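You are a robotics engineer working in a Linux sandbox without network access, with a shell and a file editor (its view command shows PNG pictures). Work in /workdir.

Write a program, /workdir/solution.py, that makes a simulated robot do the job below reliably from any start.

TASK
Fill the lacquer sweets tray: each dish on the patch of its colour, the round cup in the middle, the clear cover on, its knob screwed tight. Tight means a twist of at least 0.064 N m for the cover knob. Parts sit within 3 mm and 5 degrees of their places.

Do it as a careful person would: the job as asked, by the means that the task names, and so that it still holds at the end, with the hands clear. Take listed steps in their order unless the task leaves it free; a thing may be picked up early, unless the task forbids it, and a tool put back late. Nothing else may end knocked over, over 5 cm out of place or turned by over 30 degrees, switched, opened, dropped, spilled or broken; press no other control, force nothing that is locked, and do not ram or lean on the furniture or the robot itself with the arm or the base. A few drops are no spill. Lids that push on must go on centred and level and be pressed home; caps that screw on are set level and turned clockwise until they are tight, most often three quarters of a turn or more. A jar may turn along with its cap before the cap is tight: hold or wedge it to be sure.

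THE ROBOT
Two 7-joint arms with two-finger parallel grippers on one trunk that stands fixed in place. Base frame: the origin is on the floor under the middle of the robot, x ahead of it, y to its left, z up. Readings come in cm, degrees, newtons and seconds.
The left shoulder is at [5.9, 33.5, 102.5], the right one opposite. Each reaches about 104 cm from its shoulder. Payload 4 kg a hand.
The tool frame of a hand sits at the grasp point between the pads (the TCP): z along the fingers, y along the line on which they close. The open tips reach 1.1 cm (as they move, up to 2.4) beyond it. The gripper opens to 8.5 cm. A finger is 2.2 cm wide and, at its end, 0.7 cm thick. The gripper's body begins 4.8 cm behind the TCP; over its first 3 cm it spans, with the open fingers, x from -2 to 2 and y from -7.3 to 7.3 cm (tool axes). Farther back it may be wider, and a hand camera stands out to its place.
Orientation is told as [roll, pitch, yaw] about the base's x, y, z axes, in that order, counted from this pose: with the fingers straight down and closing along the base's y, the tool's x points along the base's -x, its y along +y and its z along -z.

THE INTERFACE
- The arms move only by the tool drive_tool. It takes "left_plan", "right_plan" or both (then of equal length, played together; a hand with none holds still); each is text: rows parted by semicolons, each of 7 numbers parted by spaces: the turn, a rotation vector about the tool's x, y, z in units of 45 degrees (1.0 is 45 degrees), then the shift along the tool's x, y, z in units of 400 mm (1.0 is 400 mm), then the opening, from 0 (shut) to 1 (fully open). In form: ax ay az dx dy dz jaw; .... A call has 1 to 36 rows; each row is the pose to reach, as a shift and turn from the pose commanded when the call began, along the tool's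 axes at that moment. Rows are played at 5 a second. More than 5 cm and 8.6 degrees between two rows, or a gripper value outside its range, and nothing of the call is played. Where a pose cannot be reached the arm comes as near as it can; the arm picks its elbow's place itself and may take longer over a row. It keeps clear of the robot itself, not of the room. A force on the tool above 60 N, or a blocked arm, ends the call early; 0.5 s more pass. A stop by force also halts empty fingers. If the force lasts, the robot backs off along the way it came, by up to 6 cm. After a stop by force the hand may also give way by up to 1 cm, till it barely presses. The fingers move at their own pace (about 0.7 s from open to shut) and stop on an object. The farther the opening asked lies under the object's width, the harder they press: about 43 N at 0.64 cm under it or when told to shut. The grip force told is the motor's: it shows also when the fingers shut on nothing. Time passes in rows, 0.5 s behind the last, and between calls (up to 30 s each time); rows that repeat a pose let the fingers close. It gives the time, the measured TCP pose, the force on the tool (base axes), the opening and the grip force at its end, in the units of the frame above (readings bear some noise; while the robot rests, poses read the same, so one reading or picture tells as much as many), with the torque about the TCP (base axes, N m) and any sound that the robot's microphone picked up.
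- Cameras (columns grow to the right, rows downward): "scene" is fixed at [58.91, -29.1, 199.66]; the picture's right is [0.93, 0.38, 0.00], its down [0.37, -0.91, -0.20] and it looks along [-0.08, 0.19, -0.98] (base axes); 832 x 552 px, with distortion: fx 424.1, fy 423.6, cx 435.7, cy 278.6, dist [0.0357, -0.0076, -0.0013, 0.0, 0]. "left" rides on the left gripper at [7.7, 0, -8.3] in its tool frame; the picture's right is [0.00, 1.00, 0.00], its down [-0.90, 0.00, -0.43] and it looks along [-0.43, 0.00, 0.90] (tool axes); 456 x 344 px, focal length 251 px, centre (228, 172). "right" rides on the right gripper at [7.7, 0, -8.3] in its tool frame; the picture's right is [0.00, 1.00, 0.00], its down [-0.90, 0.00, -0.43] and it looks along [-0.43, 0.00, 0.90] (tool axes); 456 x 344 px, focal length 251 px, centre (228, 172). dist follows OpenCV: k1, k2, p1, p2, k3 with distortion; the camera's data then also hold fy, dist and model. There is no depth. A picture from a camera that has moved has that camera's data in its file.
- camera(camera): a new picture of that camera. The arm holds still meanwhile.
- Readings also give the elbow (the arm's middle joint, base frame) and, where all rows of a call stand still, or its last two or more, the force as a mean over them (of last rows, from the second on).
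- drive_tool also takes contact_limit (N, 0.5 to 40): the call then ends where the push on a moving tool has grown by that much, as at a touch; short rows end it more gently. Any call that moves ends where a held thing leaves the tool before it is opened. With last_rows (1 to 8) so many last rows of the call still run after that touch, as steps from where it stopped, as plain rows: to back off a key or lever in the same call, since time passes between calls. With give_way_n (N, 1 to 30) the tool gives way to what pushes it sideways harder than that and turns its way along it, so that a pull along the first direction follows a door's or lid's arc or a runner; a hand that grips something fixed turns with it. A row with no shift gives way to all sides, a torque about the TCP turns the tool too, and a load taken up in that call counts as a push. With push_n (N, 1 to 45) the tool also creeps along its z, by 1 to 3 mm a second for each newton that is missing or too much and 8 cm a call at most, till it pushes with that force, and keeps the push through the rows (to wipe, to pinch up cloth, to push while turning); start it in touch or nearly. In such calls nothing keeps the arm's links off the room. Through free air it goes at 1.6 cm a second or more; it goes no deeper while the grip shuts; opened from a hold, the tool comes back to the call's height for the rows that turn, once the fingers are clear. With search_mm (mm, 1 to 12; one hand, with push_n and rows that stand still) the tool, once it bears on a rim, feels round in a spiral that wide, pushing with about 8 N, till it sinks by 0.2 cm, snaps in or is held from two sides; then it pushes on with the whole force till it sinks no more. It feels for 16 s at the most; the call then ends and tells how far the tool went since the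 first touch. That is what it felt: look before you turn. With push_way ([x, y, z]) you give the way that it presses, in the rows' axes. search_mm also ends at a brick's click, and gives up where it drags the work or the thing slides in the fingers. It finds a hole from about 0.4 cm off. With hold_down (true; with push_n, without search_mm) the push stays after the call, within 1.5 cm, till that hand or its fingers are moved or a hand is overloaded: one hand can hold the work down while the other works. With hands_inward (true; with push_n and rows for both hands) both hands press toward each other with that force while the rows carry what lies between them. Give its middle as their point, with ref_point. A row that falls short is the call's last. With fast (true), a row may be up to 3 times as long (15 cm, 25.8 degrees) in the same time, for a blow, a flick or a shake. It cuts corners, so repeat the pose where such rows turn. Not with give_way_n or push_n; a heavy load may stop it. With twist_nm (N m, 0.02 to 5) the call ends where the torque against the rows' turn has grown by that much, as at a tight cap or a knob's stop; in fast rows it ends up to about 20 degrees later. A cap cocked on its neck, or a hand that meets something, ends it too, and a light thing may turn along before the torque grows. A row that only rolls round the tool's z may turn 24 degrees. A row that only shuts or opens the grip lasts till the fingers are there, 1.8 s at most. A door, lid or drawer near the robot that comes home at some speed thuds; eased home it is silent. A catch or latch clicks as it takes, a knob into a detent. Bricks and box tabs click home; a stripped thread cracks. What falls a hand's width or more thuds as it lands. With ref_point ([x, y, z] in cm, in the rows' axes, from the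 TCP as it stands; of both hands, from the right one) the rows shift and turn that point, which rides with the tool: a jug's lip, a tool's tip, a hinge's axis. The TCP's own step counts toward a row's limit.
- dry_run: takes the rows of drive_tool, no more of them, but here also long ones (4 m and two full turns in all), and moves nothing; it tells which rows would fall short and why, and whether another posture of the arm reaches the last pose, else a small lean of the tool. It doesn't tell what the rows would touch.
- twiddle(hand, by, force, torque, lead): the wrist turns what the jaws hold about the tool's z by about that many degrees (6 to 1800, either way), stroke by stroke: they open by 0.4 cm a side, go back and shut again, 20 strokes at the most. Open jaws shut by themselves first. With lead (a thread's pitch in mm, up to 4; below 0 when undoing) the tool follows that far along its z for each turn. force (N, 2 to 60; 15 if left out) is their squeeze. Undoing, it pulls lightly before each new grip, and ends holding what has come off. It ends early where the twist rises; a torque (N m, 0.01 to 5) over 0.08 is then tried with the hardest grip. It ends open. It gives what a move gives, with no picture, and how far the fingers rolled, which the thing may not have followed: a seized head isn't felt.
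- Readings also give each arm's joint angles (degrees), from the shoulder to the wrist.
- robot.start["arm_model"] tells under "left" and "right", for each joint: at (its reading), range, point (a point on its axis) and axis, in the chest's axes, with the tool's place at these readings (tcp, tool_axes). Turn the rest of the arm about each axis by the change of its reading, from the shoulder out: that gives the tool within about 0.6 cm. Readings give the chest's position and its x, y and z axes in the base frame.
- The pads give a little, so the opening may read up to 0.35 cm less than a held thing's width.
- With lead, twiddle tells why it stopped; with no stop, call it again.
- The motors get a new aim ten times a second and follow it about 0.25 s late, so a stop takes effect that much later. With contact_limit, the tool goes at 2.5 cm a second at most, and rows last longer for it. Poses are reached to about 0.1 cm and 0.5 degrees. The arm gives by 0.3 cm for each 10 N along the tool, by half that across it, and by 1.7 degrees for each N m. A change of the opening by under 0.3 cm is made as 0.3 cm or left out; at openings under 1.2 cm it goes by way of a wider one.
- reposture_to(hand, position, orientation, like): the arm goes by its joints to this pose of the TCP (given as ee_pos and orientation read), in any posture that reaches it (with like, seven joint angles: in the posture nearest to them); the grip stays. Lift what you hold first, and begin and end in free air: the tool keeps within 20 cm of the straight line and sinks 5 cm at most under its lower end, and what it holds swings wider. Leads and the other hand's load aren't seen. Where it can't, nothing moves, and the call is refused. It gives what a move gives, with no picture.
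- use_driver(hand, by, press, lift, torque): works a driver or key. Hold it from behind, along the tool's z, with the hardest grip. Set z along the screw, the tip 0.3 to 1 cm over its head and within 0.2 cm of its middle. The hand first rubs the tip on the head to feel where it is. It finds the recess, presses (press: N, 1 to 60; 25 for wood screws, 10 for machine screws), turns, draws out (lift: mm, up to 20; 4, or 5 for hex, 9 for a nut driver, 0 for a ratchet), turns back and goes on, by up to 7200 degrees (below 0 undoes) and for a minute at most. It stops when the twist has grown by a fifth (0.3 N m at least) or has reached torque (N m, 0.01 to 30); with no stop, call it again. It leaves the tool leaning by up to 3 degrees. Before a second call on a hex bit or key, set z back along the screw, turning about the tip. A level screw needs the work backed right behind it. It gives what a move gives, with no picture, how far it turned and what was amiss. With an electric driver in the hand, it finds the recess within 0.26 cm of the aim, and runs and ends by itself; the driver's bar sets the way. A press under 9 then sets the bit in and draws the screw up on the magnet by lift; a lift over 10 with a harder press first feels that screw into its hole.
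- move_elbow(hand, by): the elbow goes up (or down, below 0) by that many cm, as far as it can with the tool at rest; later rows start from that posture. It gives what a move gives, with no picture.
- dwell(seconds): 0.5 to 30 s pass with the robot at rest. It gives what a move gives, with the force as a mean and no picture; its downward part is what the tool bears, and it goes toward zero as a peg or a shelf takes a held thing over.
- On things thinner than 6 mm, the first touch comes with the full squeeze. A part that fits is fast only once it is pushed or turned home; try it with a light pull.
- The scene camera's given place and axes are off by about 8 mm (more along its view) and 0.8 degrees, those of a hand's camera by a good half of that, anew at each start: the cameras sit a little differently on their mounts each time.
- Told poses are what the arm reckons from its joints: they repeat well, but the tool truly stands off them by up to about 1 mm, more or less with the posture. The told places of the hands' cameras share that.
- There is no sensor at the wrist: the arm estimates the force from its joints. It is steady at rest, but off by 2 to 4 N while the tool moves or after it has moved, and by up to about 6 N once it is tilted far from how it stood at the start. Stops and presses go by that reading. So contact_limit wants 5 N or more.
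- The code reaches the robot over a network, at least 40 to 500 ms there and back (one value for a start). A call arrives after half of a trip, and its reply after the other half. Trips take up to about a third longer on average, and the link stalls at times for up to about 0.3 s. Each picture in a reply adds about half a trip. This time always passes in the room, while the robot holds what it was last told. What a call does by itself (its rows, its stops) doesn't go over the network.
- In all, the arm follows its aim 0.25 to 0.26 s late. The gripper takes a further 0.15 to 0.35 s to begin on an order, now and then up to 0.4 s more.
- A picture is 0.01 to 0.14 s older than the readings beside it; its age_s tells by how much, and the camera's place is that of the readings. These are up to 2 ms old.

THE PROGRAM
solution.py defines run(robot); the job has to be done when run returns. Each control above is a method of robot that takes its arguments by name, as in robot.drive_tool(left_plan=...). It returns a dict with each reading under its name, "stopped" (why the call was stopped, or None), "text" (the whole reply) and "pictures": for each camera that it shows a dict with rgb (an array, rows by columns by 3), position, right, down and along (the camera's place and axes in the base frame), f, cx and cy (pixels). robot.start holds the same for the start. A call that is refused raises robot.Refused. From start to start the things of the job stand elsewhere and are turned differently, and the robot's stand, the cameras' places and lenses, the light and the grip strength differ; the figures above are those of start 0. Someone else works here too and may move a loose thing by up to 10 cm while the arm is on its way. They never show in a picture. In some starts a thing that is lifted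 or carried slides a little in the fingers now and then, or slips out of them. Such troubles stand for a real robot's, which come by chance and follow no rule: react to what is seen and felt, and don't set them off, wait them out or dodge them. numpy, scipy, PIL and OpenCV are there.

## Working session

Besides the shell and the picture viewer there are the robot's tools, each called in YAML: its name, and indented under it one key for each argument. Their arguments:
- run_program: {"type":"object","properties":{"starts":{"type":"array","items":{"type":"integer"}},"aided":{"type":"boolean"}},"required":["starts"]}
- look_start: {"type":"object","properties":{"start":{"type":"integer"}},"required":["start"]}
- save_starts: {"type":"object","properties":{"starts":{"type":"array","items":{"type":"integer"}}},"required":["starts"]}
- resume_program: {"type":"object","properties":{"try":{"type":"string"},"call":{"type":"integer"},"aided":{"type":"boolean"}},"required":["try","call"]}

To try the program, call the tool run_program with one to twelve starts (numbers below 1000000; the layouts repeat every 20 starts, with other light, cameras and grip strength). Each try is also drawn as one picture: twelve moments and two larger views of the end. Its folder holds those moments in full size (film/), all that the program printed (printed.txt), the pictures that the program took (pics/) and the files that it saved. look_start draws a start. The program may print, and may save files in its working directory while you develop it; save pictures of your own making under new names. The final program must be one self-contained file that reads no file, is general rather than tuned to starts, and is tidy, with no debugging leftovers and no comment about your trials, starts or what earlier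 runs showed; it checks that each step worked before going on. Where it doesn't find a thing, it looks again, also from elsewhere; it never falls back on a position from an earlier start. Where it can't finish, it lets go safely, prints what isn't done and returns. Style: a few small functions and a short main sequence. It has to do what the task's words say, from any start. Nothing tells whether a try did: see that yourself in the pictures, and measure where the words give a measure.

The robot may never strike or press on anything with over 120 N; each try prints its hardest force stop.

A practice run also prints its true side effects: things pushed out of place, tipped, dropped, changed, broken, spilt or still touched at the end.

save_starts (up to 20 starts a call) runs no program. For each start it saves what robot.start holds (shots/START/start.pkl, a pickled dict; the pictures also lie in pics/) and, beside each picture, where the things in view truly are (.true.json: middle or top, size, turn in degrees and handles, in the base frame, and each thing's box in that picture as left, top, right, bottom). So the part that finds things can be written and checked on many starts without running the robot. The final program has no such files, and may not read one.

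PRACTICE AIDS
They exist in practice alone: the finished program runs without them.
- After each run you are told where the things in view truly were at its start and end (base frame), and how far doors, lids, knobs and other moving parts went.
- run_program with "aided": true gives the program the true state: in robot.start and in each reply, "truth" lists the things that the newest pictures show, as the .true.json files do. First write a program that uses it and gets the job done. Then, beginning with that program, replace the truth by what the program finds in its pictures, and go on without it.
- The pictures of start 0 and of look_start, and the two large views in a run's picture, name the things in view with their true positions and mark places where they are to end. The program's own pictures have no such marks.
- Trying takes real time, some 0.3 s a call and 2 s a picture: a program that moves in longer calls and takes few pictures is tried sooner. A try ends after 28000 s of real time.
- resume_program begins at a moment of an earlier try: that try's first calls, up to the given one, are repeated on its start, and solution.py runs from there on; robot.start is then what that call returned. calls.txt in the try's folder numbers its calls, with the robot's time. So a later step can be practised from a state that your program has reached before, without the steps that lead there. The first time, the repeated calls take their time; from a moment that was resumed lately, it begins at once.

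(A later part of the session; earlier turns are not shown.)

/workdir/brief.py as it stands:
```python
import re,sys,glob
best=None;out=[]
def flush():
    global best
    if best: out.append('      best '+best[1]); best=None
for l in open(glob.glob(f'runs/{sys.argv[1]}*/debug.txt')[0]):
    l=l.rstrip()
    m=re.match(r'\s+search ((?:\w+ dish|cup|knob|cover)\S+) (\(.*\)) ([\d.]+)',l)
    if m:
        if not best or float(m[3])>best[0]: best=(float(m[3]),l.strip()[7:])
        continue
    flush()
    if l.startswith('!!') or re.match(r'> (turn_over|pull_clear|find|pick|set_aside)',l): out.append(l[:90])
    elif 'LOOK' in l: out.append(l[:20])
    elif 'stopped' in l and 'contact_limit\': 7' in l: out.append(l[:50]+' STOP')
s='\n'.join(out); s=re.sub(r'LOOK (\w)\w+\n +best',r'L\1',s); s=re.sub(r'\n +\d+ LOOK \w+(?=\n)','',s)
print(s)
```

run_program:
  starts: [409,414,415,416,417,418,419]
  aided: true

```text
start 409: the program ran to its end; ended at 6390 s after 2593 calls; force stops 0; side effects: sw knob on the floor; bean cup was pushed out of place; sw red was dropped, not set down; sw yellow was dropped, not set down; picture: runs/070_start409/film.png
truly, at the start (base frame, cm): lacquer sweets tray middle [48.3, -2.3, 83.0], turned -85.0 degrees; red sweets dish middle [53.6, 19.0, 83.5], turned -104.0 degrees; yellow sweets dish middle [35.7, 30.6, 83.5], turned 123.0 degrees; green sweets dish middle [50.3, -19.6, 83.5], turned -70.0 degrees; pink sweets dish middle [37.3, 18.0, 83.5], turned -52.0 degrees; blue sweets dish middle [47.3, 31.4, 83.5], turned -62.0 degrees; purple sweets dish middle [40.0, -28.1, 83.5], turned -91.0 degrees; round sweets cup middle [50.7, -29.2, 84.2], turned -5.0 degrees; clear tray cover middle [46.3,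 -47.9, 85.0], turned 162.0 degrees; cover knob middle [32.8, -23.5, 83.5], turned -150.0 degrees; pestle middle [63.0, 10.0, 90.0], turned -90.0 degrees; stone mortar middle [68.0, -2.0, 86.3], turned -90.0 degrees; juice glass middle [65.0, 32.0, 86.0], turned -82.0 degrees; citrus press ram middle [85.2, 18.0, 107.3], slid to 0.0 (shut 0.0, open 7.0); perilla bunch middle [67.2, -28.5, 83.6], turned -90.0 degrees; mint bunch middle [67.2, -22.0, 83.6], turned -90.0 degrees
truly, at the end (base frame, cm): lacquer sweets tray middle [51.0, 3.4, 83.0], turned -86.0 degrees; red sweets dish middle [56.6, 3.8, 84.3], turned -86.0 degrees; yellow sweets dish middle [53.5, 8.4, 84.3], turned -26.0 degrees; green sweets dish middle [47.8, 8.0, 84.3], turned 34.0 degrees; pink sweets dish middle [45.2, 2.9, 84.3], turned 94.0 degrees; blue sweets dish middle [48.5, -1.8, 84.3], turned 155.0 degrees; purple sweets dish middle [54.2, -1.3, 84.3], turned -146.0 degrees; round sweets cup middle [51.0, 3.4, 85.0], turned 74.0 degrees; clear tray cover middle [46.3, -47.9, 85.0], turned 162.0 degrees; tea cup middle [63.0, 40.0, 84.1], turned -86.0 degrees; lime middle [63.0, -52.0, 84.0], turned -80.0 degrees; sponge middle [65.0, -43.0, 83.6]; juice glass middle [65.0, 32.0, 86.0], turned -82.0 degrees; kumquat middle [71.0, -52.0, 83.4], turned -93.0 degrees; perilla bunch middle [67.2, -28.5, 83.6], turned -90.0 degrees; mint bunch middle [67.2, -22.0, 83.6], turned -90.0 degrees
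truly, parts that move: citrus press ram slides from 0 (shut) to 70 (open) mm: 0 at the start, 0 to 0 on the way, 0 at the end
Trouble: the purple dish slipped out of the fingers
Trouble: the green dish slipped out of the fingers
Trouble: the pink dish slipped out of the fingers
Trouble: the pink dish slipped out of the fingers
Trouble: the red dish slipped out of the fingers
Trouble: the red dish slipped out of the fingers
Trouble: the fingers missed the red dish
Trouble: the fingers did not get round the red dish
Trouble: the yellow dish slipped out of the fingers
Trouble: the blue dish slipped out of the fingers
Trouble: the cup slipped out of the fingers
Trouble: the knob slipped out of the fingers
Trouble: the fingers did not get round the knob
Trouble: the knob was not found
Trouble: the fingers did not get round the knob
Trouble: the fingers did not get round the knob
Trouble: the fingers did not get round the knob
Trouble: the knob was not found
Trouble: the fingers did not get round the knob
Trouble: the knob was not found
Not done, gave up on the knob. Not in place: cover. The knob is not known to be tight.

start 414: the program ran to its end; ended at 1026 s after 481 calls; force stops 0; side effects: none; picture: runs/070_start414/film.png
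truly, at the start (base frame, cm): lacquer sweets tray middle [45.0, 8.0, 83.0], turned -90.0 degrees; red sweets dish middle [44.7, 29.3, 83.5], turned -119.0 degrees; yellow sweets dish middle [34.6, 37.1, 83.5], turned 74.0 degrees; green sweets dish middle [48.3, -8.6, 83.5], turned -78.0 degrees; pink sweets dish middle [33.5, 24.0, 83.5], turned -60.0 degrees; blue sweets dish middle [43.6, 46.5, 83.5], turned -3.0 degrees; purple sweets dish middle [38.2, -8.6, 83.5], turned -1.0 degrees; round sweets cup middle [44.7, -20.6, 84.2], turned -92.0 degrees; clear tray cover middle [45.9, -37.4, 85.0], turned 159.0 degrees; cover knob middle [38.0, -18.3, 83.5], turned 113.0 degrees; pestle middle [63.0, 20.0, 90.0], turned -90.0 degrees; mint bunch middle [67.2, -12.0, 83.6], turned -90.0 degrees; perilla bunch middle [67.2, -18.5, 83.6], turned -90.0 degrees; stone mortar middle [68.0, 8.0, 86.3], turned -90.0 degrees; sponge middle [65.0, -33.0, 83.6]; lime middle [63.0, -42.0, 84.0], turned -80.0 degrees
truly, at the end (base frame, cm): lacquer sweets tray middle [45.1, 8.0, 83.0], turned -90.0 degrees; red sweets dish middle [50.8, 8.1, 84.3], turned -90.0 degrees; yellow sweets dish middle [47.9, 13.0, 84.3], turned -30.0 degrees; green sweets dish middle [42.3, 12.8, 84.3], turned 30.0 degrees; pink sweets dish middle [39.5, 8.0, 84.3], turned 90.0 degrees; blue sweets dish middle [42.2, 3.1, 84.3], turned 149.0 degrees; purple sweets dish middle [47.9, 3.0, 84.3], turned -150.0 degrees; round sweets cup middle [45.1, 8.0, 85.0], turned -76.0 degrees; clear tray cover middle [45.2, 8.0, 85.8], turned -146.0 degrees; cover knob middle [45.2, 8.0, 89.6], turned -51.0 degrees; lime middle [63.0, -42.0, 84.0], turned -80.0 degrees; juice glass middle [65.0, 42.0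, 86.0], turned -82.0 degrees; tea cup middle [63.0, 50.0, 84.1], turned -86.0 degrees; tea cup middle [63.0, 57.0, 84.1], turned -98.0 degrees; sponge middle [65.0, -33.0, 83.6]; pestle middle [63.0, 20.0, 90.0], turned -90.0 degrees
Trouble: the green dish slipped out of the fingers
Trouble: the green dish slipped out of the fingers
Trouble: the purple dish slipped out of the fingers
Trouble: the pink dish slipped out of the fingers
Trouble: the red dish slipped out of the fingers
Trouble: the cup slipped out of the fingers
Trouble: the cup slipped out of the fingers
Trouble: the knob slipped out of the fingers
Trouble: the cover slipped out of the fingers
Done: the tray is filled and covered, and the knob bore a twist of 0.22 N m.

start 415: the program ran to its end; ended at 2736 s after 900 calls; force stops 0; side effects: sw pink on the floor; picture: runs/070_start415/film.png
truly, at the start (base frame, cm): lacquer sweets tray middle [59.2, 3.6, 83.0], turned -91.0 degrees; red sweets dish middle [61.7, 20.0, 83.5], turned -79.0 degrees; yellow sweets dish middle [61.5, 44.4, 83.5], turned -11.0 degrees; green sweets dish middle [68.7, -13.5, 83.5], turned -133.0 degrees; pink sweets dish middle [51.1, 20.4, 83.5], turned -179.0 degrees; blue sweets dish middle [69.6, 30.9, 83.5], turned -95.0 degrees; purple sweets dish middle [49.7, -22.9, 83.5], turned -18.0 degrees; round sweets cup middle [57.9, -12.6, 84.2], turned -132.0 degrees; clear tray cover middle [54.6, -41.1, 85.0], turned -104.0 degrees; cover knob middle [58.3, -23.9, 83.5], turned 9.0 degrees; pestle middle [78.0, 15.0, 90.0], turned -90.0 degrees
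truly, at the end (base frame, cm): lacquer sweets tray middle [57.9, 4.3, 83.0], turned -92.0 degrees; red sweets dish middle [63.6, 4.1, 84.3], turned -92.0 degrees; yellow sweets dish middle [61.5, 44.4, 83.5], turned -11.0 degrees; green sweets dish middle [55.3, 9.3, 84.3], turned 29.0 degrees; pink sweets dish middle [31.7, 61.4, 1.5], turned 127.0 degrees; blue sweets dish middle [69.6, 30.9, 83.5], turned -95.0 degrees; purple sweets dish middle [60.5, -0.5, 84.3], turned -152.0 degrees; round sweets cup middle [57.9, -12.6, 84.2], turned -132.0 degrees; clear tray cover middle [54.6, -41.1, 85.0], turned -104.0 degrees; cover knob middle [58.3, -23.9, 83.5], turned 9.0 degrees; tea cup middle [78.0, 45.0, 84.1], turned -86.0 degrees
truly, parts that move: citrus press ram slides from 0 (shut) to 70 (open) mm: 0 at the start, 0 to 0 on the way, 0 at the end
Trouble: the purple dish slipped out of the fingers
Trouble: the green dish slipped out of the fingers
Trouble: the red dish slipped out of the fingers
Trouble: the pink dish slipped out of the fingers
Trouble: the fingers did not get round the pink dish
Trouble: the pink dish was not found
Trouble: the pink dish was not found
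Trouble: the pink dish was not found
Trouble: the pink dish was not found
Trouble: the fingers did not get round the pink dish
Trouble: the pink dish was not found
Trouble: the pink dish was not found
Not done, gave up on the pink dish. Not in place: yellow dish, pink dish, blue dish, cup, cover. The knob is not known to be tight.

start 416: the program ran to its end; ended at 775 s after 390 calls; force stops 0; side effects: none; picture: runs/070_start416/film.png
truly, at the start (base frame, cm): lacquer sweets tray middle [48.9, 2.1, 83.0], turned -91.0 degrees; red sweets dish middle [57.8, 21.7, 83.5], turned 23.0 degrees; yellow sweets dish middle [43.0, 32.8, 83.5], turned -54.0 degrees; green sweets dish middle [49.9, -14.8, 83.5], turned 91.0 degrees; pink sweets dish middle [43.4, 21.0, 83.5], turned 96.0 degrees; blue sweets dish middle [54.6, 43.5, 83.5], turned -68.0 degrees; purple sweets dish middle [40.8, -15.3, 83.5], turned 113.0 degrees; round sweets cup middle [59.2, -20.0, 84.2], turned -124.0 degrees; clear tray cover middle [51.7, -38.7, 85.0], turned -11.0 degrees; cover knob middle [48.7, -22.8, 83.5], turned 176.0 degrees; pestle middle [68.0, 15.0, 90.0], turned -90.0 degrees; stone mortar middle [73.0, 3.0, 86.3], turned -90.0 degrees; juice glass middle [70.0, 37.0, 86.0], turned -82.0 degrees; tea cup middle [68.0, 45.0, 84.1], turned -86.0 degrees
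truly, at the end (base frame, cm): lacquer sweets tray middle [49.0, 2.1, 83.0], turned -91.0 degrees; red sweets dish middle [54.7, 2.0, 84.3], turned -90.0 degrees; yellow sweets dish middle [51.9, 7.0, 84.3], turned -31.0 degrees; green sweets dish middle [46.2, 7.1, 84.3], turned 29.0 degrees; pink sweets dish middle [43.3, 2.3, 84.3], turned 89.0 degrees; blue sweets dish middle [46.1, -2.8, 84.3], turned 149.0 degrees; purple sweets dish middle [51.7, -2.8, 84.3], turned -151.0 degrees; round sweets cup middle [49.0, 2.1, 85.0], turned -105.0 degrees; clear tray cover middle [49.1, 2.0, 85.8], turned 12.0 degrees; cover knob middle [49.1, 2.0, 89.6], turned -136.0 degrees; lime middle [68.0, -47.0, 84.0], turned -80.0 degrees; tea cup middle [68.0, 45.0, 84.1], turned -86.0 degrees; tea cup middle [68.0, 52.0, 84.1], turned -98.0 degrees; juice glass middle [70.0, 37.0, 86.0], turned -82.0 degrees; sponge middle [70.0, -38.0, 83.6]; measuring cup middle [70.0, 62.0, 85.9], turned -101.0 degrees
truly, parts that move: citrus press ram slides from 0 (shut) to 70 (open) mm: 0 at the start, 0 to 0 on the way, 0 at the end
Trouble: the purple dish slipped out of the fingers
Trouble: the green dish slipped out of the fingers
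Trouble: the red dish slipped out of the fingers
Trouble: the fingers missed the red dish
Trouble: the blue dish slipped out of the fingers
Trouble: the knob slipped out of the fingers
Trouble: the cover slipped out of the fingers
Done: the tray is filled and covered, and the knob bore a twist of 0.32 N m.

start 417: the program ran to its end; ended at 1025 s after 456 calls; force stops 0; side effects: none; picture: runs/070_start417/film.png
truly, at the start (base frame, cm): lacquer sweets tray middle [41.6, 7.7, 83.0], turned -80.0 degrees; red sweets dish middle [52.9, 28.6, 83.5], turned -100.0 degrees; yellow sweets dish middle [37.9, 42.2, 83.5], turned -6.0 degrees; green sweets dish middle [41.1, -17.2, 83.5], turned -132.0 degrees; pink sweets dish middle [38.7, 27.8, 83.5], turned 86.0 degrees; blue sweets dish middle [52.7, 38.1, 83.5], turned -6.0 degrees; purple sweets dish middle [52.0, -9.9, 83.5], turned 107.0 degrees; round sweets cup middle [52.4, -20.5, 84.2], turned -120.0 degrees; clear tray cover middle [45.8, -38.7, 85.0], turned -91.0 degrees; cover knob middle [39.9, -7.8, 83.5], turned 35.0 degrees; pestle middle [63.0, 20.0, 90.0], turned -90.0 degrees; mint bunch middle [67.2, -12.0, 83.6], turned -90.0 degrees; perilla bunch middle [67.2, -18.5, 83.6], turned -90.0 degrees; sponge middle [65.0, -33.0, 83.6]; stone mortar middle [68.0, 8.0, 86.3], turned -90.0 degrees; juice glass middle [65.0, 42.0, 86.0], turned -82.0 degrees
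truly, at the end (base frame, cm): lacquer sweets tray middle [41.6, 7.8, 83.0], turned -80.0 degrees; red sweets dish middle [47.2, 8.7, 84.3], turned -80.0 degrees; yellow sweets dish middle [43.6, 13.1, 84.3], turned -20.0 degrees; green sweets dish middle [37.9, 12.1, 84.3], turned 40.0 degrees; pink sweets dish middle [35.9, 6.8, 84.3], turned 100.0 degrees; blue sweets dish middle [39.6, 2.5, 84.3], turned 159.0 degrees; purple sweets dish middle [45.2, 3.4, 84.3], turned -140.0 degrees; round sweets cup middle [41.6, 7.8, 85.0], turned -85.0 degrees; clear tray cover middle [41.7, 7.8, 85.8], turned -62.0 degrees; cover knob middle [41.7, 7.8, 89.6], turned -106.0 degrees; lime middle [63.0, -42.0, 84.0], turned -80.0 degrees; juice glass middle [65.0, 42.0, 86.0], turned -82.0 degrees; tea cup middle [63.0, 50.0, 84.1], turned -86.0 degrees; tea cup middle [63.0, 57.0, 84.1], turned -98.0 degrees; sponge middle [65.0, -33.0, 83.6]; pestle middle [63.0, 20.0, 90.0], turned -90.0 degrees
truly, parts that move: citrus press ram slides from 0 (shut) to 70 (open) mm: 0 at the start, 0 to 0 on the way, 0 at the end
Trouble: the green dish slipped out of the fingers
Trouble: the green dish slipped out of the fingers
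Trouble: the green dish slipped out of the fingers
Trouble: the purple dish slipped out of the fingers
Trouble: the red dish slipped out of the fingers
Trouble: the yellow dish slipped out of the fingers
Trouble: the cup slipped out of the fingers
Trouble: the knob slipped out of the fingers
Trouble: the cover slipped out of the fingers
Done: the tray is filled and covered, and the knob bore a twist of 0.30 N m.

start 418: the program ran to its end; ended at 936 s after 455 calls; force stops 0; side effects: none; picture: runs/070_start418/film.png
truly, at the start (base frame, cm): lacquer sweets tray middle [60.7, 1.5, 83.0], turned -85.0 degrees; red sweets dish middle [64.8, 22.7, 83.5], turned 51.0 degrees; yellow sweets dish middle [51.5, 38.4, 83.5], turned 119.0 degrees; green sweets dish middle [67.4, -15.0, 83.5], turned -153.0 degrees; pink sweets dish middle [53.2, 25.5, 83.5], turned -179.0 degrees; blue sweets dish middle [64.7, 45.9, 83.5], turned -166.0 degrees; purple sweets dish middle [55.2, -15.9, 83.5], turned 176.0 degrees; round sweets cup middle [54.3, -24.2, 84.2], turned 10.0 degrees; clear tray cover middle [59.7, -42.6, 85.0], turned 74.0 degrees; cover knob middle [48.0, -15.6, 83.5], turned 11.0 degrees; pestle middle [78.0, 15.0, 90.0], turned -90.0 degrees
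truly, at the end (base frame, cm): lacquer sweets tray middle [60.9, 1.5, 83.0], turned -85.0 degrees; red sweets dish middle [66.6, 1.9, 84.3], turned -85.0 degrees; yellow sweets dish middle [63.4, 6.6, 84.3], turned -25.0 degrees; green sweets dish middle [57.7, 6.1, 84.3], turned 35.0 degrees; pink sweets dish middle [55.3, 1.0, 84.3], turned 95.0 degrees; blue sweets dish middle [58.6, -3.6, 84.3], turned 155.0 degrees; purple sweets dish middle [64.2, -3.1, 84.3], turned -145.0 degrees; round sweets cup middle [60.9, 1.5, 85.0], turned 27.0 degrees; clear tray cover middle [61.1, 1.4, 85.8], turned 105.0 degrees; cover knob middle [61.1, 1.4, 89.6], turned 145.0 degrees; tea cup middle [78.0, 45.0, 84.1], turned -86.0 degrees; lime middle [78.0, -47.0, 84.0], turned -80.0 degrees
Trouble: the purple dish slipped out of the fingers
Trouble: the green dish slipped out of the fingers
Trouble: the red dish slipped out of the fingers
Trouble: the pink dish slipped out of the fingers
Trouble: the yellow dish slipped out of the fingers
Trouble: the blue dish slipped out of the fingers
Trouble: the cup slipped out of the fingers
Trouble: the knob slipped out of the fingers
Done: the tray is filled and covered, and the knob bore a twist of 0.39 N m.

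start 419: the program ran to its end; ended at 1263 s after 553 calls; force stops 0; side effects: none; picture: runs/070_start419/film.png
truly, at the start (base frame, cm): lacquer sweets tray middle [52.5, 13.5, 83.0], turned -87.0 degrees; red sweets dish middle [62.6, 30.8, 83.5], turned 9.0 degrees; yellow sweets dish middle [49.3, 40.1, 83.5], turned 62.0 degrees; green sweets dish middle [58.0, -4.3, 83.5], turned -99.0 degrees; pink sweets dish middle [48.7, 30.0, 83.5], turned 6.0 degrees; blue sweets dish middle [59.2, 54.2, 83.5], turned 161.0 degrees; purple sweets dish middle [47.9, -5.7, 83.5], turned 87.0 degrees; round sweets cup middle [58.8, -14.1, 84.2], turned -80.0 degrees; clear tray cover middle [55.3, -31.6, 85.0], turned 11.0 degrees; cover knob middle [44.5, -15.2, 83.5], turned -10.0 degrees; pestle middle [73.0, 25.0, 90.0], turned -90.0 degrees; juice glass middle [75.0, 47.0, 86.0], turned -82.0 degrees; mint bunch middle [77.2, -7.0, 83.6], turned -90.0 degrees; perilla bunch middle [77.2, -13.5, 83.6], turned -90.0 degrees; stone mortar middle [78.0, 13.0, 86.3], turned -90.0 degrees
truly, at the end (base frame, cm): lacquer sweets tray middle [52.7, 13.4, 83.0], turned -88.0 degrees; red sweets dish middle [58.5, 13.6, 84.3], turned -88.0 degrees; yellow sweets dish middle [55.4, 18.4, 84.3], turned -28.0 degrees; green sweets dish middle [49.8, 18.1, 84.3], turned 31.0 degrees; pink sweets dish middle [47.1, 13.2, 84.3], turned 92.0 degrees; blue sweets dish middle [50.1, 8.4, 84.3], turned 152.0 degrees; purple sweets dish middle [55.7, 8.6, 84.3], turned -148.0 degrees; round sweets cup middle [52.8, 13.4, 85.0], turned -55.0 degrees; clear tray cover middle [52.8, 13.3, 85.8], turned 40.0 degrees; cover knob middle [52.8, 13.3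, 89.6], turned 141.0 degrees; lime middle [73.0, -37.0, 84.0], turned -80.0 degrees; juice glass middle [75.0, 47.0, 86.0], turned -82.0 degrees; tea cup middle [73.0, 55.0, 84.1], turned -86.0 degrees; pestle middle [73.0, 25.0, 90.0], turned -90.0 degrees; tea cup middle [73.0, 62.0, 84.1], turned -98.0 degrees
truly, parts that move: citrus press ram slides from 0 (shut) to 70 (open) mm: 0 at the start, 0 to 0 on the way, 0 at the end
Trouble: the purple dish slipped out of the fingers
Trouble: the green dish slipped out of the fingers
Trouble: the green dish slipped out of the fingers
Trouble: the pink dish slipped out of the fingers
Trouble: the pink dish slipped out of the fingers
Trouble: the yellow dish slipped out of the fingers
Trouble: the blue dish slipped out of the fingers
Trouble: the knob slipped out of the fingers
Trouble: the cover slipped out of the fingers
Done: the tray is filled and covered, and the knob bore a twist of 0.24 N m.
```

```bash
cd /workdir && ls && wc -l src/*.py && python brief.py 070_start415 | sed -n '/DROP pink/,$p' | head -120
```

```text
b1.py
b10.py
b11.py
b12.py
b13.py
b13x.py
b14.py
b15.py
b16.py
b17.py
b18.py
b19.py
b2.py
b20.py
b20x.py
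b3.py
b4.py
b4x.py
b5.py
b6.py
b7.py
b7x.py
b8.py
b9.py
brief.py
build.sh
chk.py
clean.py
clean_069.py
clean_k.py
clean_old.py
col.py
cov.pkl
dev.py
ex1.py
ex2.py
ex3.py
ex3b.py
ex4.py
hm.py
lib0.py
m2.py
m3.py
m4.py
m5.npy
m5b.npy
meas.py
mkresume.py
pics
pics.py
rep.py
runs
sheet.py
shots
solution.py
src
src_014
src_019
src_028
src_038
src_043
src_045
src_049
src_050
src_057
src_066
src_069
src_070
start0
stress.py
t1.py
t10.py
t11.py
t12.py
t13.py
t14.py
t15.py
t16.py
t17.py
t18.py
t19.py
t2.py
t20.py
t21.py
t22.py
t23.py
t24.py
t25.py
t26.py
t3.py
t4.py
t5.py
t6.py
t7.py
t8.py
t9.py
t_219.py
t_231.py
t_49.py
t_back.py
t_back2.py
t_back3.py
t_back4.py
t_cal.py
t_cam.py
t_cam2.py
t_cov.py
t_cup.py
t_d.py
t_exp.py
t_false.py
t_g.py
t_in.py
t_knob.py
t_match.py
t_p.py
t_pink.py
t_pink2.py
t_rev.py
t_rev2.py
t_room.py
t_room2.py
t_room3.py
t_sil.py
t_sil2.py
t_slips.py
t_stats.py
t_surv.py
t_surv2.py
t_tilt.py
t_tilt2.py
t_to.py
t_tr.py
t_tr2.py
t_v.py
t_x.py
t_y.py
t_y2.py
tune.py
v
  274 src/a_geometry.py
  162 src/b_vision.py
  124 src/c_hand.py
  118 src/d_table.py
  156 src/e_travel.py
  364 src/f_job.py
   88 src/z_debug.py
 1286 total
!! STAGED DROP pink dish 5
!! Trouble: the pink dish slipped out of the fingers
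> find  pink dish
  149 Ll pink dish0 (52.60,6.15,84.61 y-150.2 t35.8) 1.00
> pick  left pink dish
!! Trouble: the fingers did not get round the pink dish
> find  pink dish
  151 Ll pink dish0 (52.64,6.17,84.74 y-150.4 t36.3) 1.00
> pull_clear  pink dish
> pick  left pink dish
  154 Ll pink dish0 (51.32,5.59,83.75 y119.2 t38.1) 0.91
  156 t307.0 l n18 (50.73,4.80,85.89 y29.4 t0.2) w STOP
> set_aside  left
> find  pink dish
  168 Ll pink dish0 (64.49,22.99,84.48 y-169.9 t17.9) 0.56
  170 Ll pink dish90 (64.49,22.99,82.00 y-169.9 t0.0) 0.03
  173 Ll pink dish-90 (54.24,7.19,82.80 y-179.6 t0.0) 0.38
  175 Ll pink dish-90 (63.58,5.57,82.80 y-120.9 t0.0) 0.41
  179 Ll pink dish0 (50.16,5.91,82.00 y178.0 t0.0) 0.35
  181 Ll pink dish90 (64.49,22.99,82.00 y-169.9 t0.0) 0.03
  183 Ll pink dish-90 (54.65,8.12,82.80 y119.2 t0.0) 0.34
  185 Ll pink dish0 (64.49,22.99,82.00 y-169.9 t0.0) 0.00
  188 Ll pink dish90 (64.49,22.99,82.00 y-169.9 t0.0) 0.03
  190 Ll pink dish0 (48.83,5.16,82.00 y-62.0 t0.0) 0.43
  193 Lr pink dish0 (63.34,4.03,82.80 y-1.5 t0.0) 0.39
  195 Lr pink dish0 (64.49,22.99,82.00 y-169.9 t0.0) 0.00
  197 Lr pink dish90 (51.26,4.17,82.80 y117.7 t0.0) 0.41
  199 Lr pink dish0 (64.49,22.99,82.00 y-169.9 t0.0) 0.00
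  202 Lr pink dish0 (64.49,22.99,82.00 y-169.9 t0.0) 0.00
  204 Lr pink dish0 (60.34,0.18,82.80 y-129.2 t0.0) 0.38
> pick  left pink dish
  209 Ll pink dish90 (64.49,22.99,82.00 y-169.9 t0.0) 0.03
> find  pink dish
  211 Ll pink dish0 (63.40,3.96,82.80 y-0.9 t0.0) 0.36
  213 Ll pink dish0 (63.30,4.05,82.80 y-1.5 t0.0) 0.34
  216 Ll pink dish90 (64.49,22.99,82.00 y-169.9 t0.0) 0.03
  218 Ll pink dish0 (53.48,6.78,82.80 y177.9 t0.0) 0.33
  221 Ll pink dish180 (53.14,4.78,82.80 y154.3 t0.0) 0.39
  223 Ll pink dish90 (64.49,22.99,82.00 y-169.9 t0.0) 0.03
  225 Ll pink dish0 (54.34,7.47,82.80 y174.8 t0.0) 0.31
  227 Ll pink dish0 (64.49,22.99,82.00 y-169.9 t0.0) 0.00
  230 Ll pink dish90 (64.49,22.99,82.00 y-169.9 t0.0) 0.03
  232 Ll pink dish0 (49.32,5.18,82.00 y178.4 t0.0) 0.41
  235 Lr pink dish-90 (51.68,5.35,82.80 y-94.0 t0.0) 0.38
  237 Lr pink dish0 (64.49,22.99,82.00 y-169.9 t0.0) 0.00
  239 Lr pink dish90 (51.31,4.21,82.80 y117.8 t0.0) 0.39
  241 Lr pink dish0 (64.49,22.99,82.00 y-169.9 t0.0) 0.00
  244 Lr pink dish0 (64.49,22.99,82.00 y-169.9 t0.0) 0.00
  246 Lr pink dish0 (60.37,0.20,82.80 y-61.5 t0.0) 0.36
!! Trouble: the pink dish was not found
> find  pink dish
  249 Ll pink dish180 (63.44,5.02,82.80 y-15.8 t0.0) 0.04
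  251 Ll pink dish180 (63.31,3.15,82.80 y-32.7 t0.0) 0.11
  254 Ll pink dish0 (54.50,8.29,82.80 y-8.0 t0.0) 0.03
  256 Ll pink dish0 (63.58,3.82,82.80 y-2.0 t0.0) 0.33
  260 Ll pink dish0 (50.12,5.89,82.00 y177.7 t0.0) 0.33
  262 Ll pink dish90 (64.49,22.99,82.00 y-169.9 t0.0) 0.03
  264 Ll pink dish-90 (54.70,8.21,82.80 y115.6 t0.0) 0.35
  266 Ll pink dish0 (64.49,22.99,82.00 y-169.9 t0.0) 0.00
  269 Ll pink dish90 (64.49,22.99,82.00 y-169.9 t0.0) 0.03
  271 Ll pink dish0 (48.84,5.14,82.00 y-62.3 t0.0) 0.43
  274 Lr pink dish0 (60.58,-0.12,82.80 y-60.6 t0.0) 0.45
  276 Lr pink dish0 (64.49,22.99,82.00 y-169.9 t0.0) 0.00
  278 Lr pink dish90 (51.35,4.24,82.80 y117.7 t0.0) 0.39
  280 Lr pink dish0 (64.49,22.99,82.00 y-169.9 t0.0) 0.00
  283 Lr pink dish0 (64.49,22.99,82.00 y-169.9 t0.0) 0.00
  285 Lr pink dish0 (60.34,0.20,82.80 y-61.7 t0.0) 0.36
!! Trouble: the pink dish was not found
> find  pink dish
  288 Ll pink dish90 (64.49,22.99,82.00 y-169.9 t0.0) 0.03
  290 Ll pink dish180 (63.35,3.19,82.80 y-32.8 t0.0) 0.11
  293 Ll pink dish0 (54.51,8.28,82.80 y-8.0 t0.0) 0.03
  295 Ll pink dish0 (63.52,3.87,82.80 y-1.7 t0.0) 0.38
  299 Ll pink dish0 (50.16,5.95,82.00 y177.9 t0.0) 0.36
  301 Ll pink dish90 (64.49,22.99,82.00 y-169.9 t0.0) 0.03
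  303 Ll pink dish-90 (54.64,8.03,82.80 y115.0 t0.0) 0.32
  305 Ll pink dish0 (64.49,22.99,82.00 y-169.9 t0.0) 0.00
  308 Ll pink dish90 (64.49,22.99,82.00 y-169.9 t0.0) 0.03
  310 Ll pink dish0 (48.85,5.15,82.00 y-62.5 t0.0) 0.41
  313 Lr pink dish-90 (51.63,5.41,82.80 y-93.4 t0.0) 0.38
  315 Lr pink dish0 (64.49,22.99,82.00 y-169.9 t0.0) 0.00
  317 Lr pink dish90 (51.24,4.14,82.80 y117.9 t0.0) 0.38
  319 Lr pink dish0 (64.49,22.99,82.00 y-169.9 t0.0) 0.00
  322 Lr pink dish0 (64.49,22.99,82.00 y-169.9 t0.0) 0.00
  324 Lr pink dish0 (60.28,0.17,82.80 y-129.4 t0.0) 0.43
!! Trouble: the pink dish was not found
> find  pink dish
  327 Ll pink dish90 (64.49,22.99,82.00 y-169.9 t0.0) 0.03
  329 Ll pink dish-90 (62.81,4.97,82.80 y148.7 t0.0) 0.18
  332 Ll pink dish0 (54.49,8.34,82.80 y-8.0 t0.0) 0.03
  334 Ll pink dish0 (63.51,3.93,82.80 y-1.9 t0.0) 0.33
  338 Ll pink dish0 (50.09,5.90,82.00 y177.9 t0.0) 0.35
  340 Ll pink dish90 (64.49,22.99,82.00 y-169.9 t0.0) 0.03
  342 Ll pink dish90 (54.48,8.17,82.80 y-92.9 t0.0) 0.28
  344 Ll pink dish0 (64.49,22.99,82.00 y-169.9 t0.0) 0.00
  347 Ll pink dish90 (64.49,22.99,82.00 y-169.9 t0.0) 0.03
  349 Ll pink dish0 (49.31,5.19,82.00 y178.0 t0.0) 0.39
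  352 Lr pink dish0 (60.63,-0.07,82.80 y-60.9 t0.0) 0.43
  354 Lr pink dish0 (64.49,22.99,82.00 y-169.9 t0.0) 0.00
  356 Lr pink dish-90 (51.84,3.89,82.80 y28.5 t0.0) 0.41
  358 Lr pink dish0 (64.49,22.99,82.00 y-169.9 t0.0) 0.00
  361 Lr pink dish0 (64.49,22.99,82.00 y-169.9 t0.0) 0.00
  363 Lr pink dish0 (60.48,0.21,82.80 y-61.1 t0.0) 0.38
!! Trouble: the pink dish was not found
> find  pink dish
  366 Ll pink dish90 (64.49,22.99,82.00 y-169.9 t0.0) 0.03
  368 Ll pink dish180 (63.27,3.19,82.80 y-32.8 t0.0) 0.10
  371 Ll pink dish0 (54.89,6.11,82.80 y-71.6 t0.0) 0.07
  373 Ll pink dish0 (63.52,3.92,82.80 y-2.8 t0.0) 0.37
  377 Ll pink dish0 (50.14,5.89,82.00 y178.0 t0.0) 0.36
  379 Ll pink dish90 (64.49,22.99,82.00 y-169.9 t0.0) 0.03
  381 Ll pink dish-90 (54.65,8.06,82.80 y115.6 t0.0) 0.32
  383 Ll pink dish0 (64.49,22.99,82.00 y-169.9 t0.0) 0.00
  386 Ll pink dish90 (64.49,22.99,82.00 y-169.9 t0.0) 0.03
  388 Ll pink dish0 (49.34,5.19,82.00 y178.4 t0.0) 0.41
  391 Lr pink dish0 (60.60,-0.08,82.80 y-60.4 t0.0) 0.39
  393 Lr pink dish0 (64.49,22.99,82.00 y-169.9 t0.0) 0.00
  395 Lr pink dish180 (53.00,6.46,82.80 y148.7 t0.0) 0.50
  397 Lr pink dish0 (53.00,6.46,82.80 y148.7 t0.0) 0.00
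  400 Lr pink dish0 (53.00,6.46,82.80 y148.7 t0.0) 0.00
```

```bash
cd /workdir && cat src/f_job.py
```

```text
# ---------------------------------------------------------------- picking and placing

def grip_pose(thing, turn):
    """The level pose of a hand that grips a thing. It reaches deeper round one that lies tilted."""
    x, y, z = apply(thing.pose, (0, 0, thing.grip))
    return upright(x, y, z + tip_length(thing.width) - tilt_of(thing.pose) / 40, yaw_of(thing.pose) + turn)


def best_turn(table, hand, thing, goal):
    """The turn of the hand against a thing that leaves it most room, keeps the wrist off its limits,
    and shows the camera the top of a tilted thing."""
    obstacles, points = table.obstacles(thing), hand_points(hand.opening)

    def cost(turn):
        grip = grip_pose(thing, turn)
        windings = [hand.winding(pose) for pose in ([grip] if thing.is_round else [grip, goal @ upright(0, 0, 0, turn)])]
        crowding = np.exp(-1.5 * obstacles.query(apply(grip, points))[0]).sum()
        strain = .3 * sum(abs(wound - 180) > 170 for wound in windings) + abs(windings[0] - hand.wound) / 5000
        return crowding + strain + grip[:3, 0] @ thing.pose[:3, 2]

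    return min(range(0, 360, 15) if thing.is_round else (90, 270), key=cost)


def reach_for(table, hand, thing, goal=None):
    """Bring the open fingers round a thing, after a last look from just above it."""
    for _ in range(6):
        expected, tilt = thing.pose, tilt_of(thing.pose)
        steep = not thing.is_round and abs(expected[2, 0]) > max(.45, abs(expected[2, 1]))      # along the jaws
        if steep or not reaches(hand, expected):
            break
        hand.opening, over = min(thing.width + SLACK + tilt / 25, 8.5), thing.height - thing.grip + 1.5 + tilt / 15
        turn = best_turn(table, hand, thing, goal)
        if not travel(table, hand, raised(grip_pose(thing, turn), over)):
            break
        if not table.spot(table.look(hand), thing, SURE - .1 * bool(thing.lean)):
            find(table, thing)
        elif norm(apply(expected, thing.body) - apply(thing.pose, thing.body), axis=1).max() < .8:
            grip, thing.touched = grip_pose(thing, turn), True
            hand.move(raised(grip, over))
            hand.move(grip, step=.3, contact_limit=7)
            if hand.pose[2, 3] - grip[2, 3] < .3 + tilt / 40:
                return
            hand.rise(over)
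    raise Trouble(f'the fingers did not get round the {thing.name}')


def pick(table, hand, thing, goal=None):
    thing.eluded = True
    reach_for(table, hand, thing, goal)
    hand.grip(thing)
    thing.rest, thing.eluded = None, False
    hand.rise(1.5)


def look_in_hand(table, hand):
    """Take a view and measure in it how the load sits in the fingers. A tilt must earn its place."""
    view, thing = table.look(hand), hand.load
    fits = [fit(view, thing, thing.pose, view.cover_heights([]), freedom, reach) for freedom in (HELD, LOOSE) for reach in (.15, .5, 1.2)]
    pose, score = max(fits, key=lambda result: result[1] - .04 * tilt_of(inv(thing.pose) @ result[0]))
    if score > SURE - .05:
        thing.pose, hand.hold = pose, inv(hand.pose) @ pose
    return view


def carry_over(table, hand, goal, height, wound=None):
    """Carry the load to a height over its goal. A round load may arrive turned any way."""
    pose = hand.placing(raised(goal, height))
    if hand.load.is_round:
        pose = hand.station(*pose[:3, 3], wound or np.clip(hand.wound, 20, 340))
    if not (reaches(hand, goal) and travel(table, hand, pose)):
        raise Trouble(f'the hand does not get to the place for the {hand.load.name}')


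def lower(hand, goal, height=-.5):
    """Line the load up over its goal and lower it to a height, or till it bears; gives the height that it came to."""
    if hand.load.is_round:
        goal = goal @ upright(0, 0, 0, yaw_of(inv(goal) @ hand.load.pose))
    hand.move(hand.placing(raised(goal, hand.load.pose[2, 3] - goal[2, 3])))
    hand.move(hand.placing(raised(goal, height)), .3 if height > 0 else .12, contact_limit=6)
    return hand.load.pose[2, 3] - goal[2, 3]


def set_on(table, hand, base, seat, heights, wound=None):
    """Lower the load to its seat on a base, with a look at both from each of these heights; gives by how much it missed."""
    carry_over(table, hand, base.pose @ seat, heights[0], wound)
    for looked_before, height in enumerate((*heights[1:], -.5)):
        expected = base.pose
        if not table.spot(look_in_hand(table, hand), base, SURE - .1) and not looked_before:
            find(table, base)
            return np.inf
        if apart(expected, base.pose) > (.4 if looked_before else 1):
            return np.inf
        above = lower(hand, base.pose @ seat, height)
    return abs(above)


def let_go(hand):
    hand.release()
    hand.rise(5)


def free_spots(table, thing, hands, margin=4, near=30, far=67):
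    """Spots of the table that these hands reach, the best first: close to a thing, and with a margin round it."""
    cells = table.cells[:, :, 1]
    room = np.minimum(table.obstacles(thing).query(cells)[0] - thing.radius, margin)
    merit = room - 3 * np.maximum(max(thing.radius + 3, 7) - ndimage.distance_transform_edt(table.top()), 0)
    merit -= .03 * norm(cells - thing.pose[:3, 3], axis=2)
    for hand in hands:
        distance = norm(cells[..., :2] - hand.shoulder[:2, 3], axis=2)
        merit -= 9 * np.abs(distance - np.clip(distance, near, far))
    return table.cells[:, :, 0].reshape(-1, 3)[np.argsort(-merit, axis=None)]


def set_down(table, hand, spot, wound=None):
    carry_over(table, hand, spot, 4 - min(hand.load.body @ hand.hold[2, :3]), wound)
    look_in_hand(table, hand)
    lower(hand, spot)
    let_go(hand)


def set_aside(table, hand, *others):
    set_down(table, hand, upright(*free_spots(table, hand.load, (hand, *others))[0], yaw_of(hand.load.pose)))


def take_away(table, thing, *others):
    """Move a thing to a free spot, which these other hands reach too."""
    hand = nearest_hand(table, thing.pose)
    pick(table, hand, thing, thing.pose)
    set_aside(table, hand, *others)


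def pull_clear(table, thing):
    """Move a thing to a free spot with the hand turned crosswise, for when it cannot be taken by its ends:
    a standing dish by its outer corners, a fallen thing by its top."""
    across = upright(0 if thing.lean else CORNERS, thing.body[:, 1].min() + np.ptp(thing.body[:, 1]) / 2, 0, -90)
    rings, mouth = apply(inv(across), thing.rings), None if thing.lean else moved(thing.mouth, inv(across))
    crosswise = Tippy(thing.name, thing.colour, rings, [], np.ptp(rings[..., 0]), max(thing.grip, thing.height - 2.5), mouth=mouth)
    crosswise.pose, thing.pose, thing.rest, thing.touched, thing.eluded = thing.pose @ across, None, None, True, False
    try:
        take_away(table, crosswise)
    finally:
        thing.pose = crosswise.pose @ inv(across)
    find(table, thing)


def turn_over(table, hand):
    """Lay a fallen thing at a free spot, take it anew with a leaning hand, and lean the other way by a quarter turn."""
    thing, obstacles, end = hand.load, table.obstacles(hand.load), min(abs(hand.load.lean), 90) - 28

    def leaning(spot, lean, height):
        return spot @ frame((0, 0, thing.grip + .6 + height), (0, lean, 0)) @ upright(0, 0, tip_length(thing.width) - .5)

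    def room(spot):
        points = [apply(leaning(spot, lean, 0), hand_points(thing.width + SLACK)) for lean in (-28, end)]
        return min(obstacles.query(np.vstack(points))[0].min(), obstacles.query(spot[:3, 3])[0] - thing.radius - 2, 3)

    places = free_spots(table, thing, [hand], 12, 48, 60)[:400:3]
    spot = max((hand.station(*place, wound) for place in places for wound in (110, 90, 250, 270)), key=room)
    laid = spot @ upright(0, 0, 0, 90 * np.sign(thing.lean))
    set_down(table, hand, laid, hand.winding(spot))
    travel(table, hand, leaning(spot, 0, thing.height + 2.5))
    hand.move(leaning(spot, -28, thing.height + .5))
    hand.move(leaning(spot, -28, 0), .3, contact_limit=7)
    hand.grip(thing)
    hand.move(leaning(spot, -28, 3.5))
    for lean in (end, end - 15, -28):       # it leans less where the arm cannot get down so
        hand.move(leaning(spot, lean, 3.5))
        hand.move(down := leaning(spot, lean, -.2), .12, contact_limit=6)
        if hand.stopped or hand.pose[2, 3] < down[2, 3] + .5:
            break
    hand.release()
    hand.move(leaning(spot, lean, 8.5))
    hand.move(leaning(spot, 0, 8.5))
    thing.pose = laid


def fetch(table, thing, goal):
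    """Pick a thing up, upright and level, with a hand that reaches its goal; gives that hand."""
    if thing.eluded and not thing.is_round:
        pull_clear(table, thing)
    for _ in range(5):
        hand = nearest_hand(table, thing.pose, goal)
        if not (reaches(hand, thing.pose) and reaches(hand, goal)):
            take_away(table, thing, nearest_hand(table, goal))
            continue
        pick(table, hand, thing, goal)
        if tilt_of(hand.hold) > 3:
            set_aside(table, hand)
        elif thing.lean:
            turn_over(table, hand)
        else:
            return hand
    raise Trouble(f'the {thing.name} could not be taken up upright')


def bring(table, thing):
    """Take a thing to its seat in the tray. A finger needs the cup's place to set a dish down."""
    if apart(thing.pose, table.tray.pose @ thing.seat) < .5 and review(table, thing):
        return
    if thing in table.dishes and table.cup.rest is not None:
        take_away(table, table.cup)
    for _ in range(2):      # a dish that ends over half its tolerance out is set once more
        hand = fetch(table, thing, table.tray.pose @ thing.seat)
        if not any(set_on(table, hand, table.tray, thing.seat, (4, 1.6)) < .25 for _ in range(5)):
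            raise Trouble(f'the {thing.name} does not go down on its seat')
        let_go(hand)
        if not review(table, thing):
            raise Trouble(f'the {thing.name} is off its seat')
        if thing not in table.dishes or apart(thing.rest, thing.seat) < .15:
            break


# ---------------------------------------------------------------- the knob

FIRM = .13          # N m: twice the twist that counts as tight


def take_hold(hand, thing):
    """Wind the open hand back round the knob by whole flutes, and grip it."""
    hand.roll(-30 * round(((180 - hand.wound) * hand.sign + 150) / 30) - 10)
    hand.move(raised(upright(*thing.pose[:3, 3], yaw_of(hand.pose)), thing.grip + tip_length(thing.width)))
    hand.roll(10)       # takes up the wrist's own friction
    hand.grip(thing)


def thread_takes(table, hand):
    """Turn the knob on the stud and raise it a little: if the cover comes with it, lower it again and let go."""
    hand.roll(300, 10, wait=3, push_n=8)
    cover, down = table.cover, hand.pose
    hand.rise(1.7)
    view = table.look(hand)
    pose, score = fit(view, cover, raised(cover.pose, .6), table.hiding(view, cover), LOOSE, .9)
    if score > SURE and pose[2, 3] < cover.pose[2, 3] + .6:
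        return False
    hand.move(raised(down, -.3), .15, contact_limit=6)
    let_go(hand)
    if score <= SURE:
        raise Trouble('the cover was not seen under the knob')
    return True


def start_knob(table, knob):
    """Set the knob on the cover's stud, unless it has dropped there, and turn it till its thread has taken."""
    cover, on_stud = table.cover, upright(0, 0, STUD - .18)
    if apart(knob.pose, cover.pose) < cover.radius:
        find(table, cover)
        find(table, knob)
    sits = apart(knob.pose, cover.pose) < .8
    if sits:
        reach_for(table, hand := nearest_hand(table, knob.pose), knob)
        take_hold(hand, knob)
    else:
        hand = fetch(table, knob, cover.pose)
    for _ in range(5):
        if (sits or set_on(table, hand, cover, on_stud, (3,), 180 + 155 * hand.sign) < .6) and thread_takes(table, hand):
            table.things.remove(knob)
            return add_knob(cover, knob)
        sits = False
    raise Trouble('the knob does not take the thread')


def stroke(hand, cover, angle):
    """Turn the knob clockwise under a push that holds the cover still.
    Gives the twist that the knob bears at the end: what the wrist loses when the fingers open."""
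    level = cover.pose[2, 3]
    take_hold(hand, cover)
    hand.roll(angle, 12, wait=3, push_n=10, twist_nm=.25)
    if hand.stopped:
        hand.roll(8, 2, wait=3, push_n=10)
    borne = hand.twist
    hand.release()
    cover.pose[2, 3] = level        # the fingers creep down the knob, but the cover does not sink
    return borne - hand.twist


def screw(table, cover, strokes=3):
    """Turn the knob for so many strokes, or till it has been firm twice running; gives the twist that it bore both times."""
    hand, twists = nearest_hand(table, cover.pose), [0.]
    reach_for(table, hand, cover)
    while len(twists) <= strokes and min(twists[-2:]) < FIRM:
        twists.append(stroke(hand, cover, 20 if twists[-1] >= FIRM else 300))
    hand.rise(5)
    return min(twists[-2:])


def tighten(table, cover):
    parts = (*table.dishes, table.cup, cover)
    if not review(table, *parts):
        close(table, cover)
    twist = screw(table, cover, 16)
    if twist < FIRM:
        raise Trouble('the knob does not come tight')
    if not review(table, *parts):
        raise Trouble('a part has come off its seat')
    return twist


# ---------------------------------------------------------------- the job

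def make_safe(table):
    """Put down whatever is held and lift the hands clear."""
    for hand in table.hands:
        if hand.load:
            set_aside(table, hand)
        elif hand.pose[2, 3] < TABLE + 12:
            hand.rise(5)


def attempt(table, step, thing):
    """Do a step, and after any trouble look for the thing and begin the step anew."""
    for again in range(9):
        try:
            if again:
                make_safe(table)
                find(table, thing)
            return step(table, thing)
        except Trouble as trouble:
            print('Trouble:', trouble)
    raise Trouble(f'gave up on the {thing.name}')


def fill(table):
    """Bring the dishes and then the cup, till all are seen on their seats together."""
    parts = sorted(table.dishes, key=lambda dish: dish.pose[1, 3]) + [table.cup]
    for _ in range(3):
        for part in parts:
            if part.rest is None:
                attempt(table, bring, part)
        if review(table, *parts):
            return
    raise Trouble('the tray does not stay filled')


def close(table, cover):
    """Put the cover on the filled tray. If it has fallen on the tray, take it off first."""
    if apart(cover.pose, table.tray.pose) < 2 * cover.radius:
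        take_away(table, cover)
    fill(table)
    bring(table, cover)


def withdraw(table):
    for _ in range(3):
        with contextlib.suppress(Trouble):
            make_safe(table)
            return [park(table, hand) for hand in table.hands]


def run(robot):
    table = Table(robot)
    try:
        attempt(table, survey, table.tray)
        fill(table)
        attempt(table, start_knob, table.knob)
        attempt(table, screw, table.cover)
        attempt(table, close, table.cover)
        twist = attempt(table, tighten, table.cover)
        print(f'Done: the tray is filled and covered, and the knob bore a twist of {twist:.2f} N m.')
    except Trouble as trouble:
        missing = [thing.name for thing in (*table.dishes, table.cup, table.cover) if thing.rest is None]
        print(f'Not done, {trouble}. Not in place: {", ".join(missing) or "nothing"}. The knob is not known to be tight.')
    withdraw(table)
```

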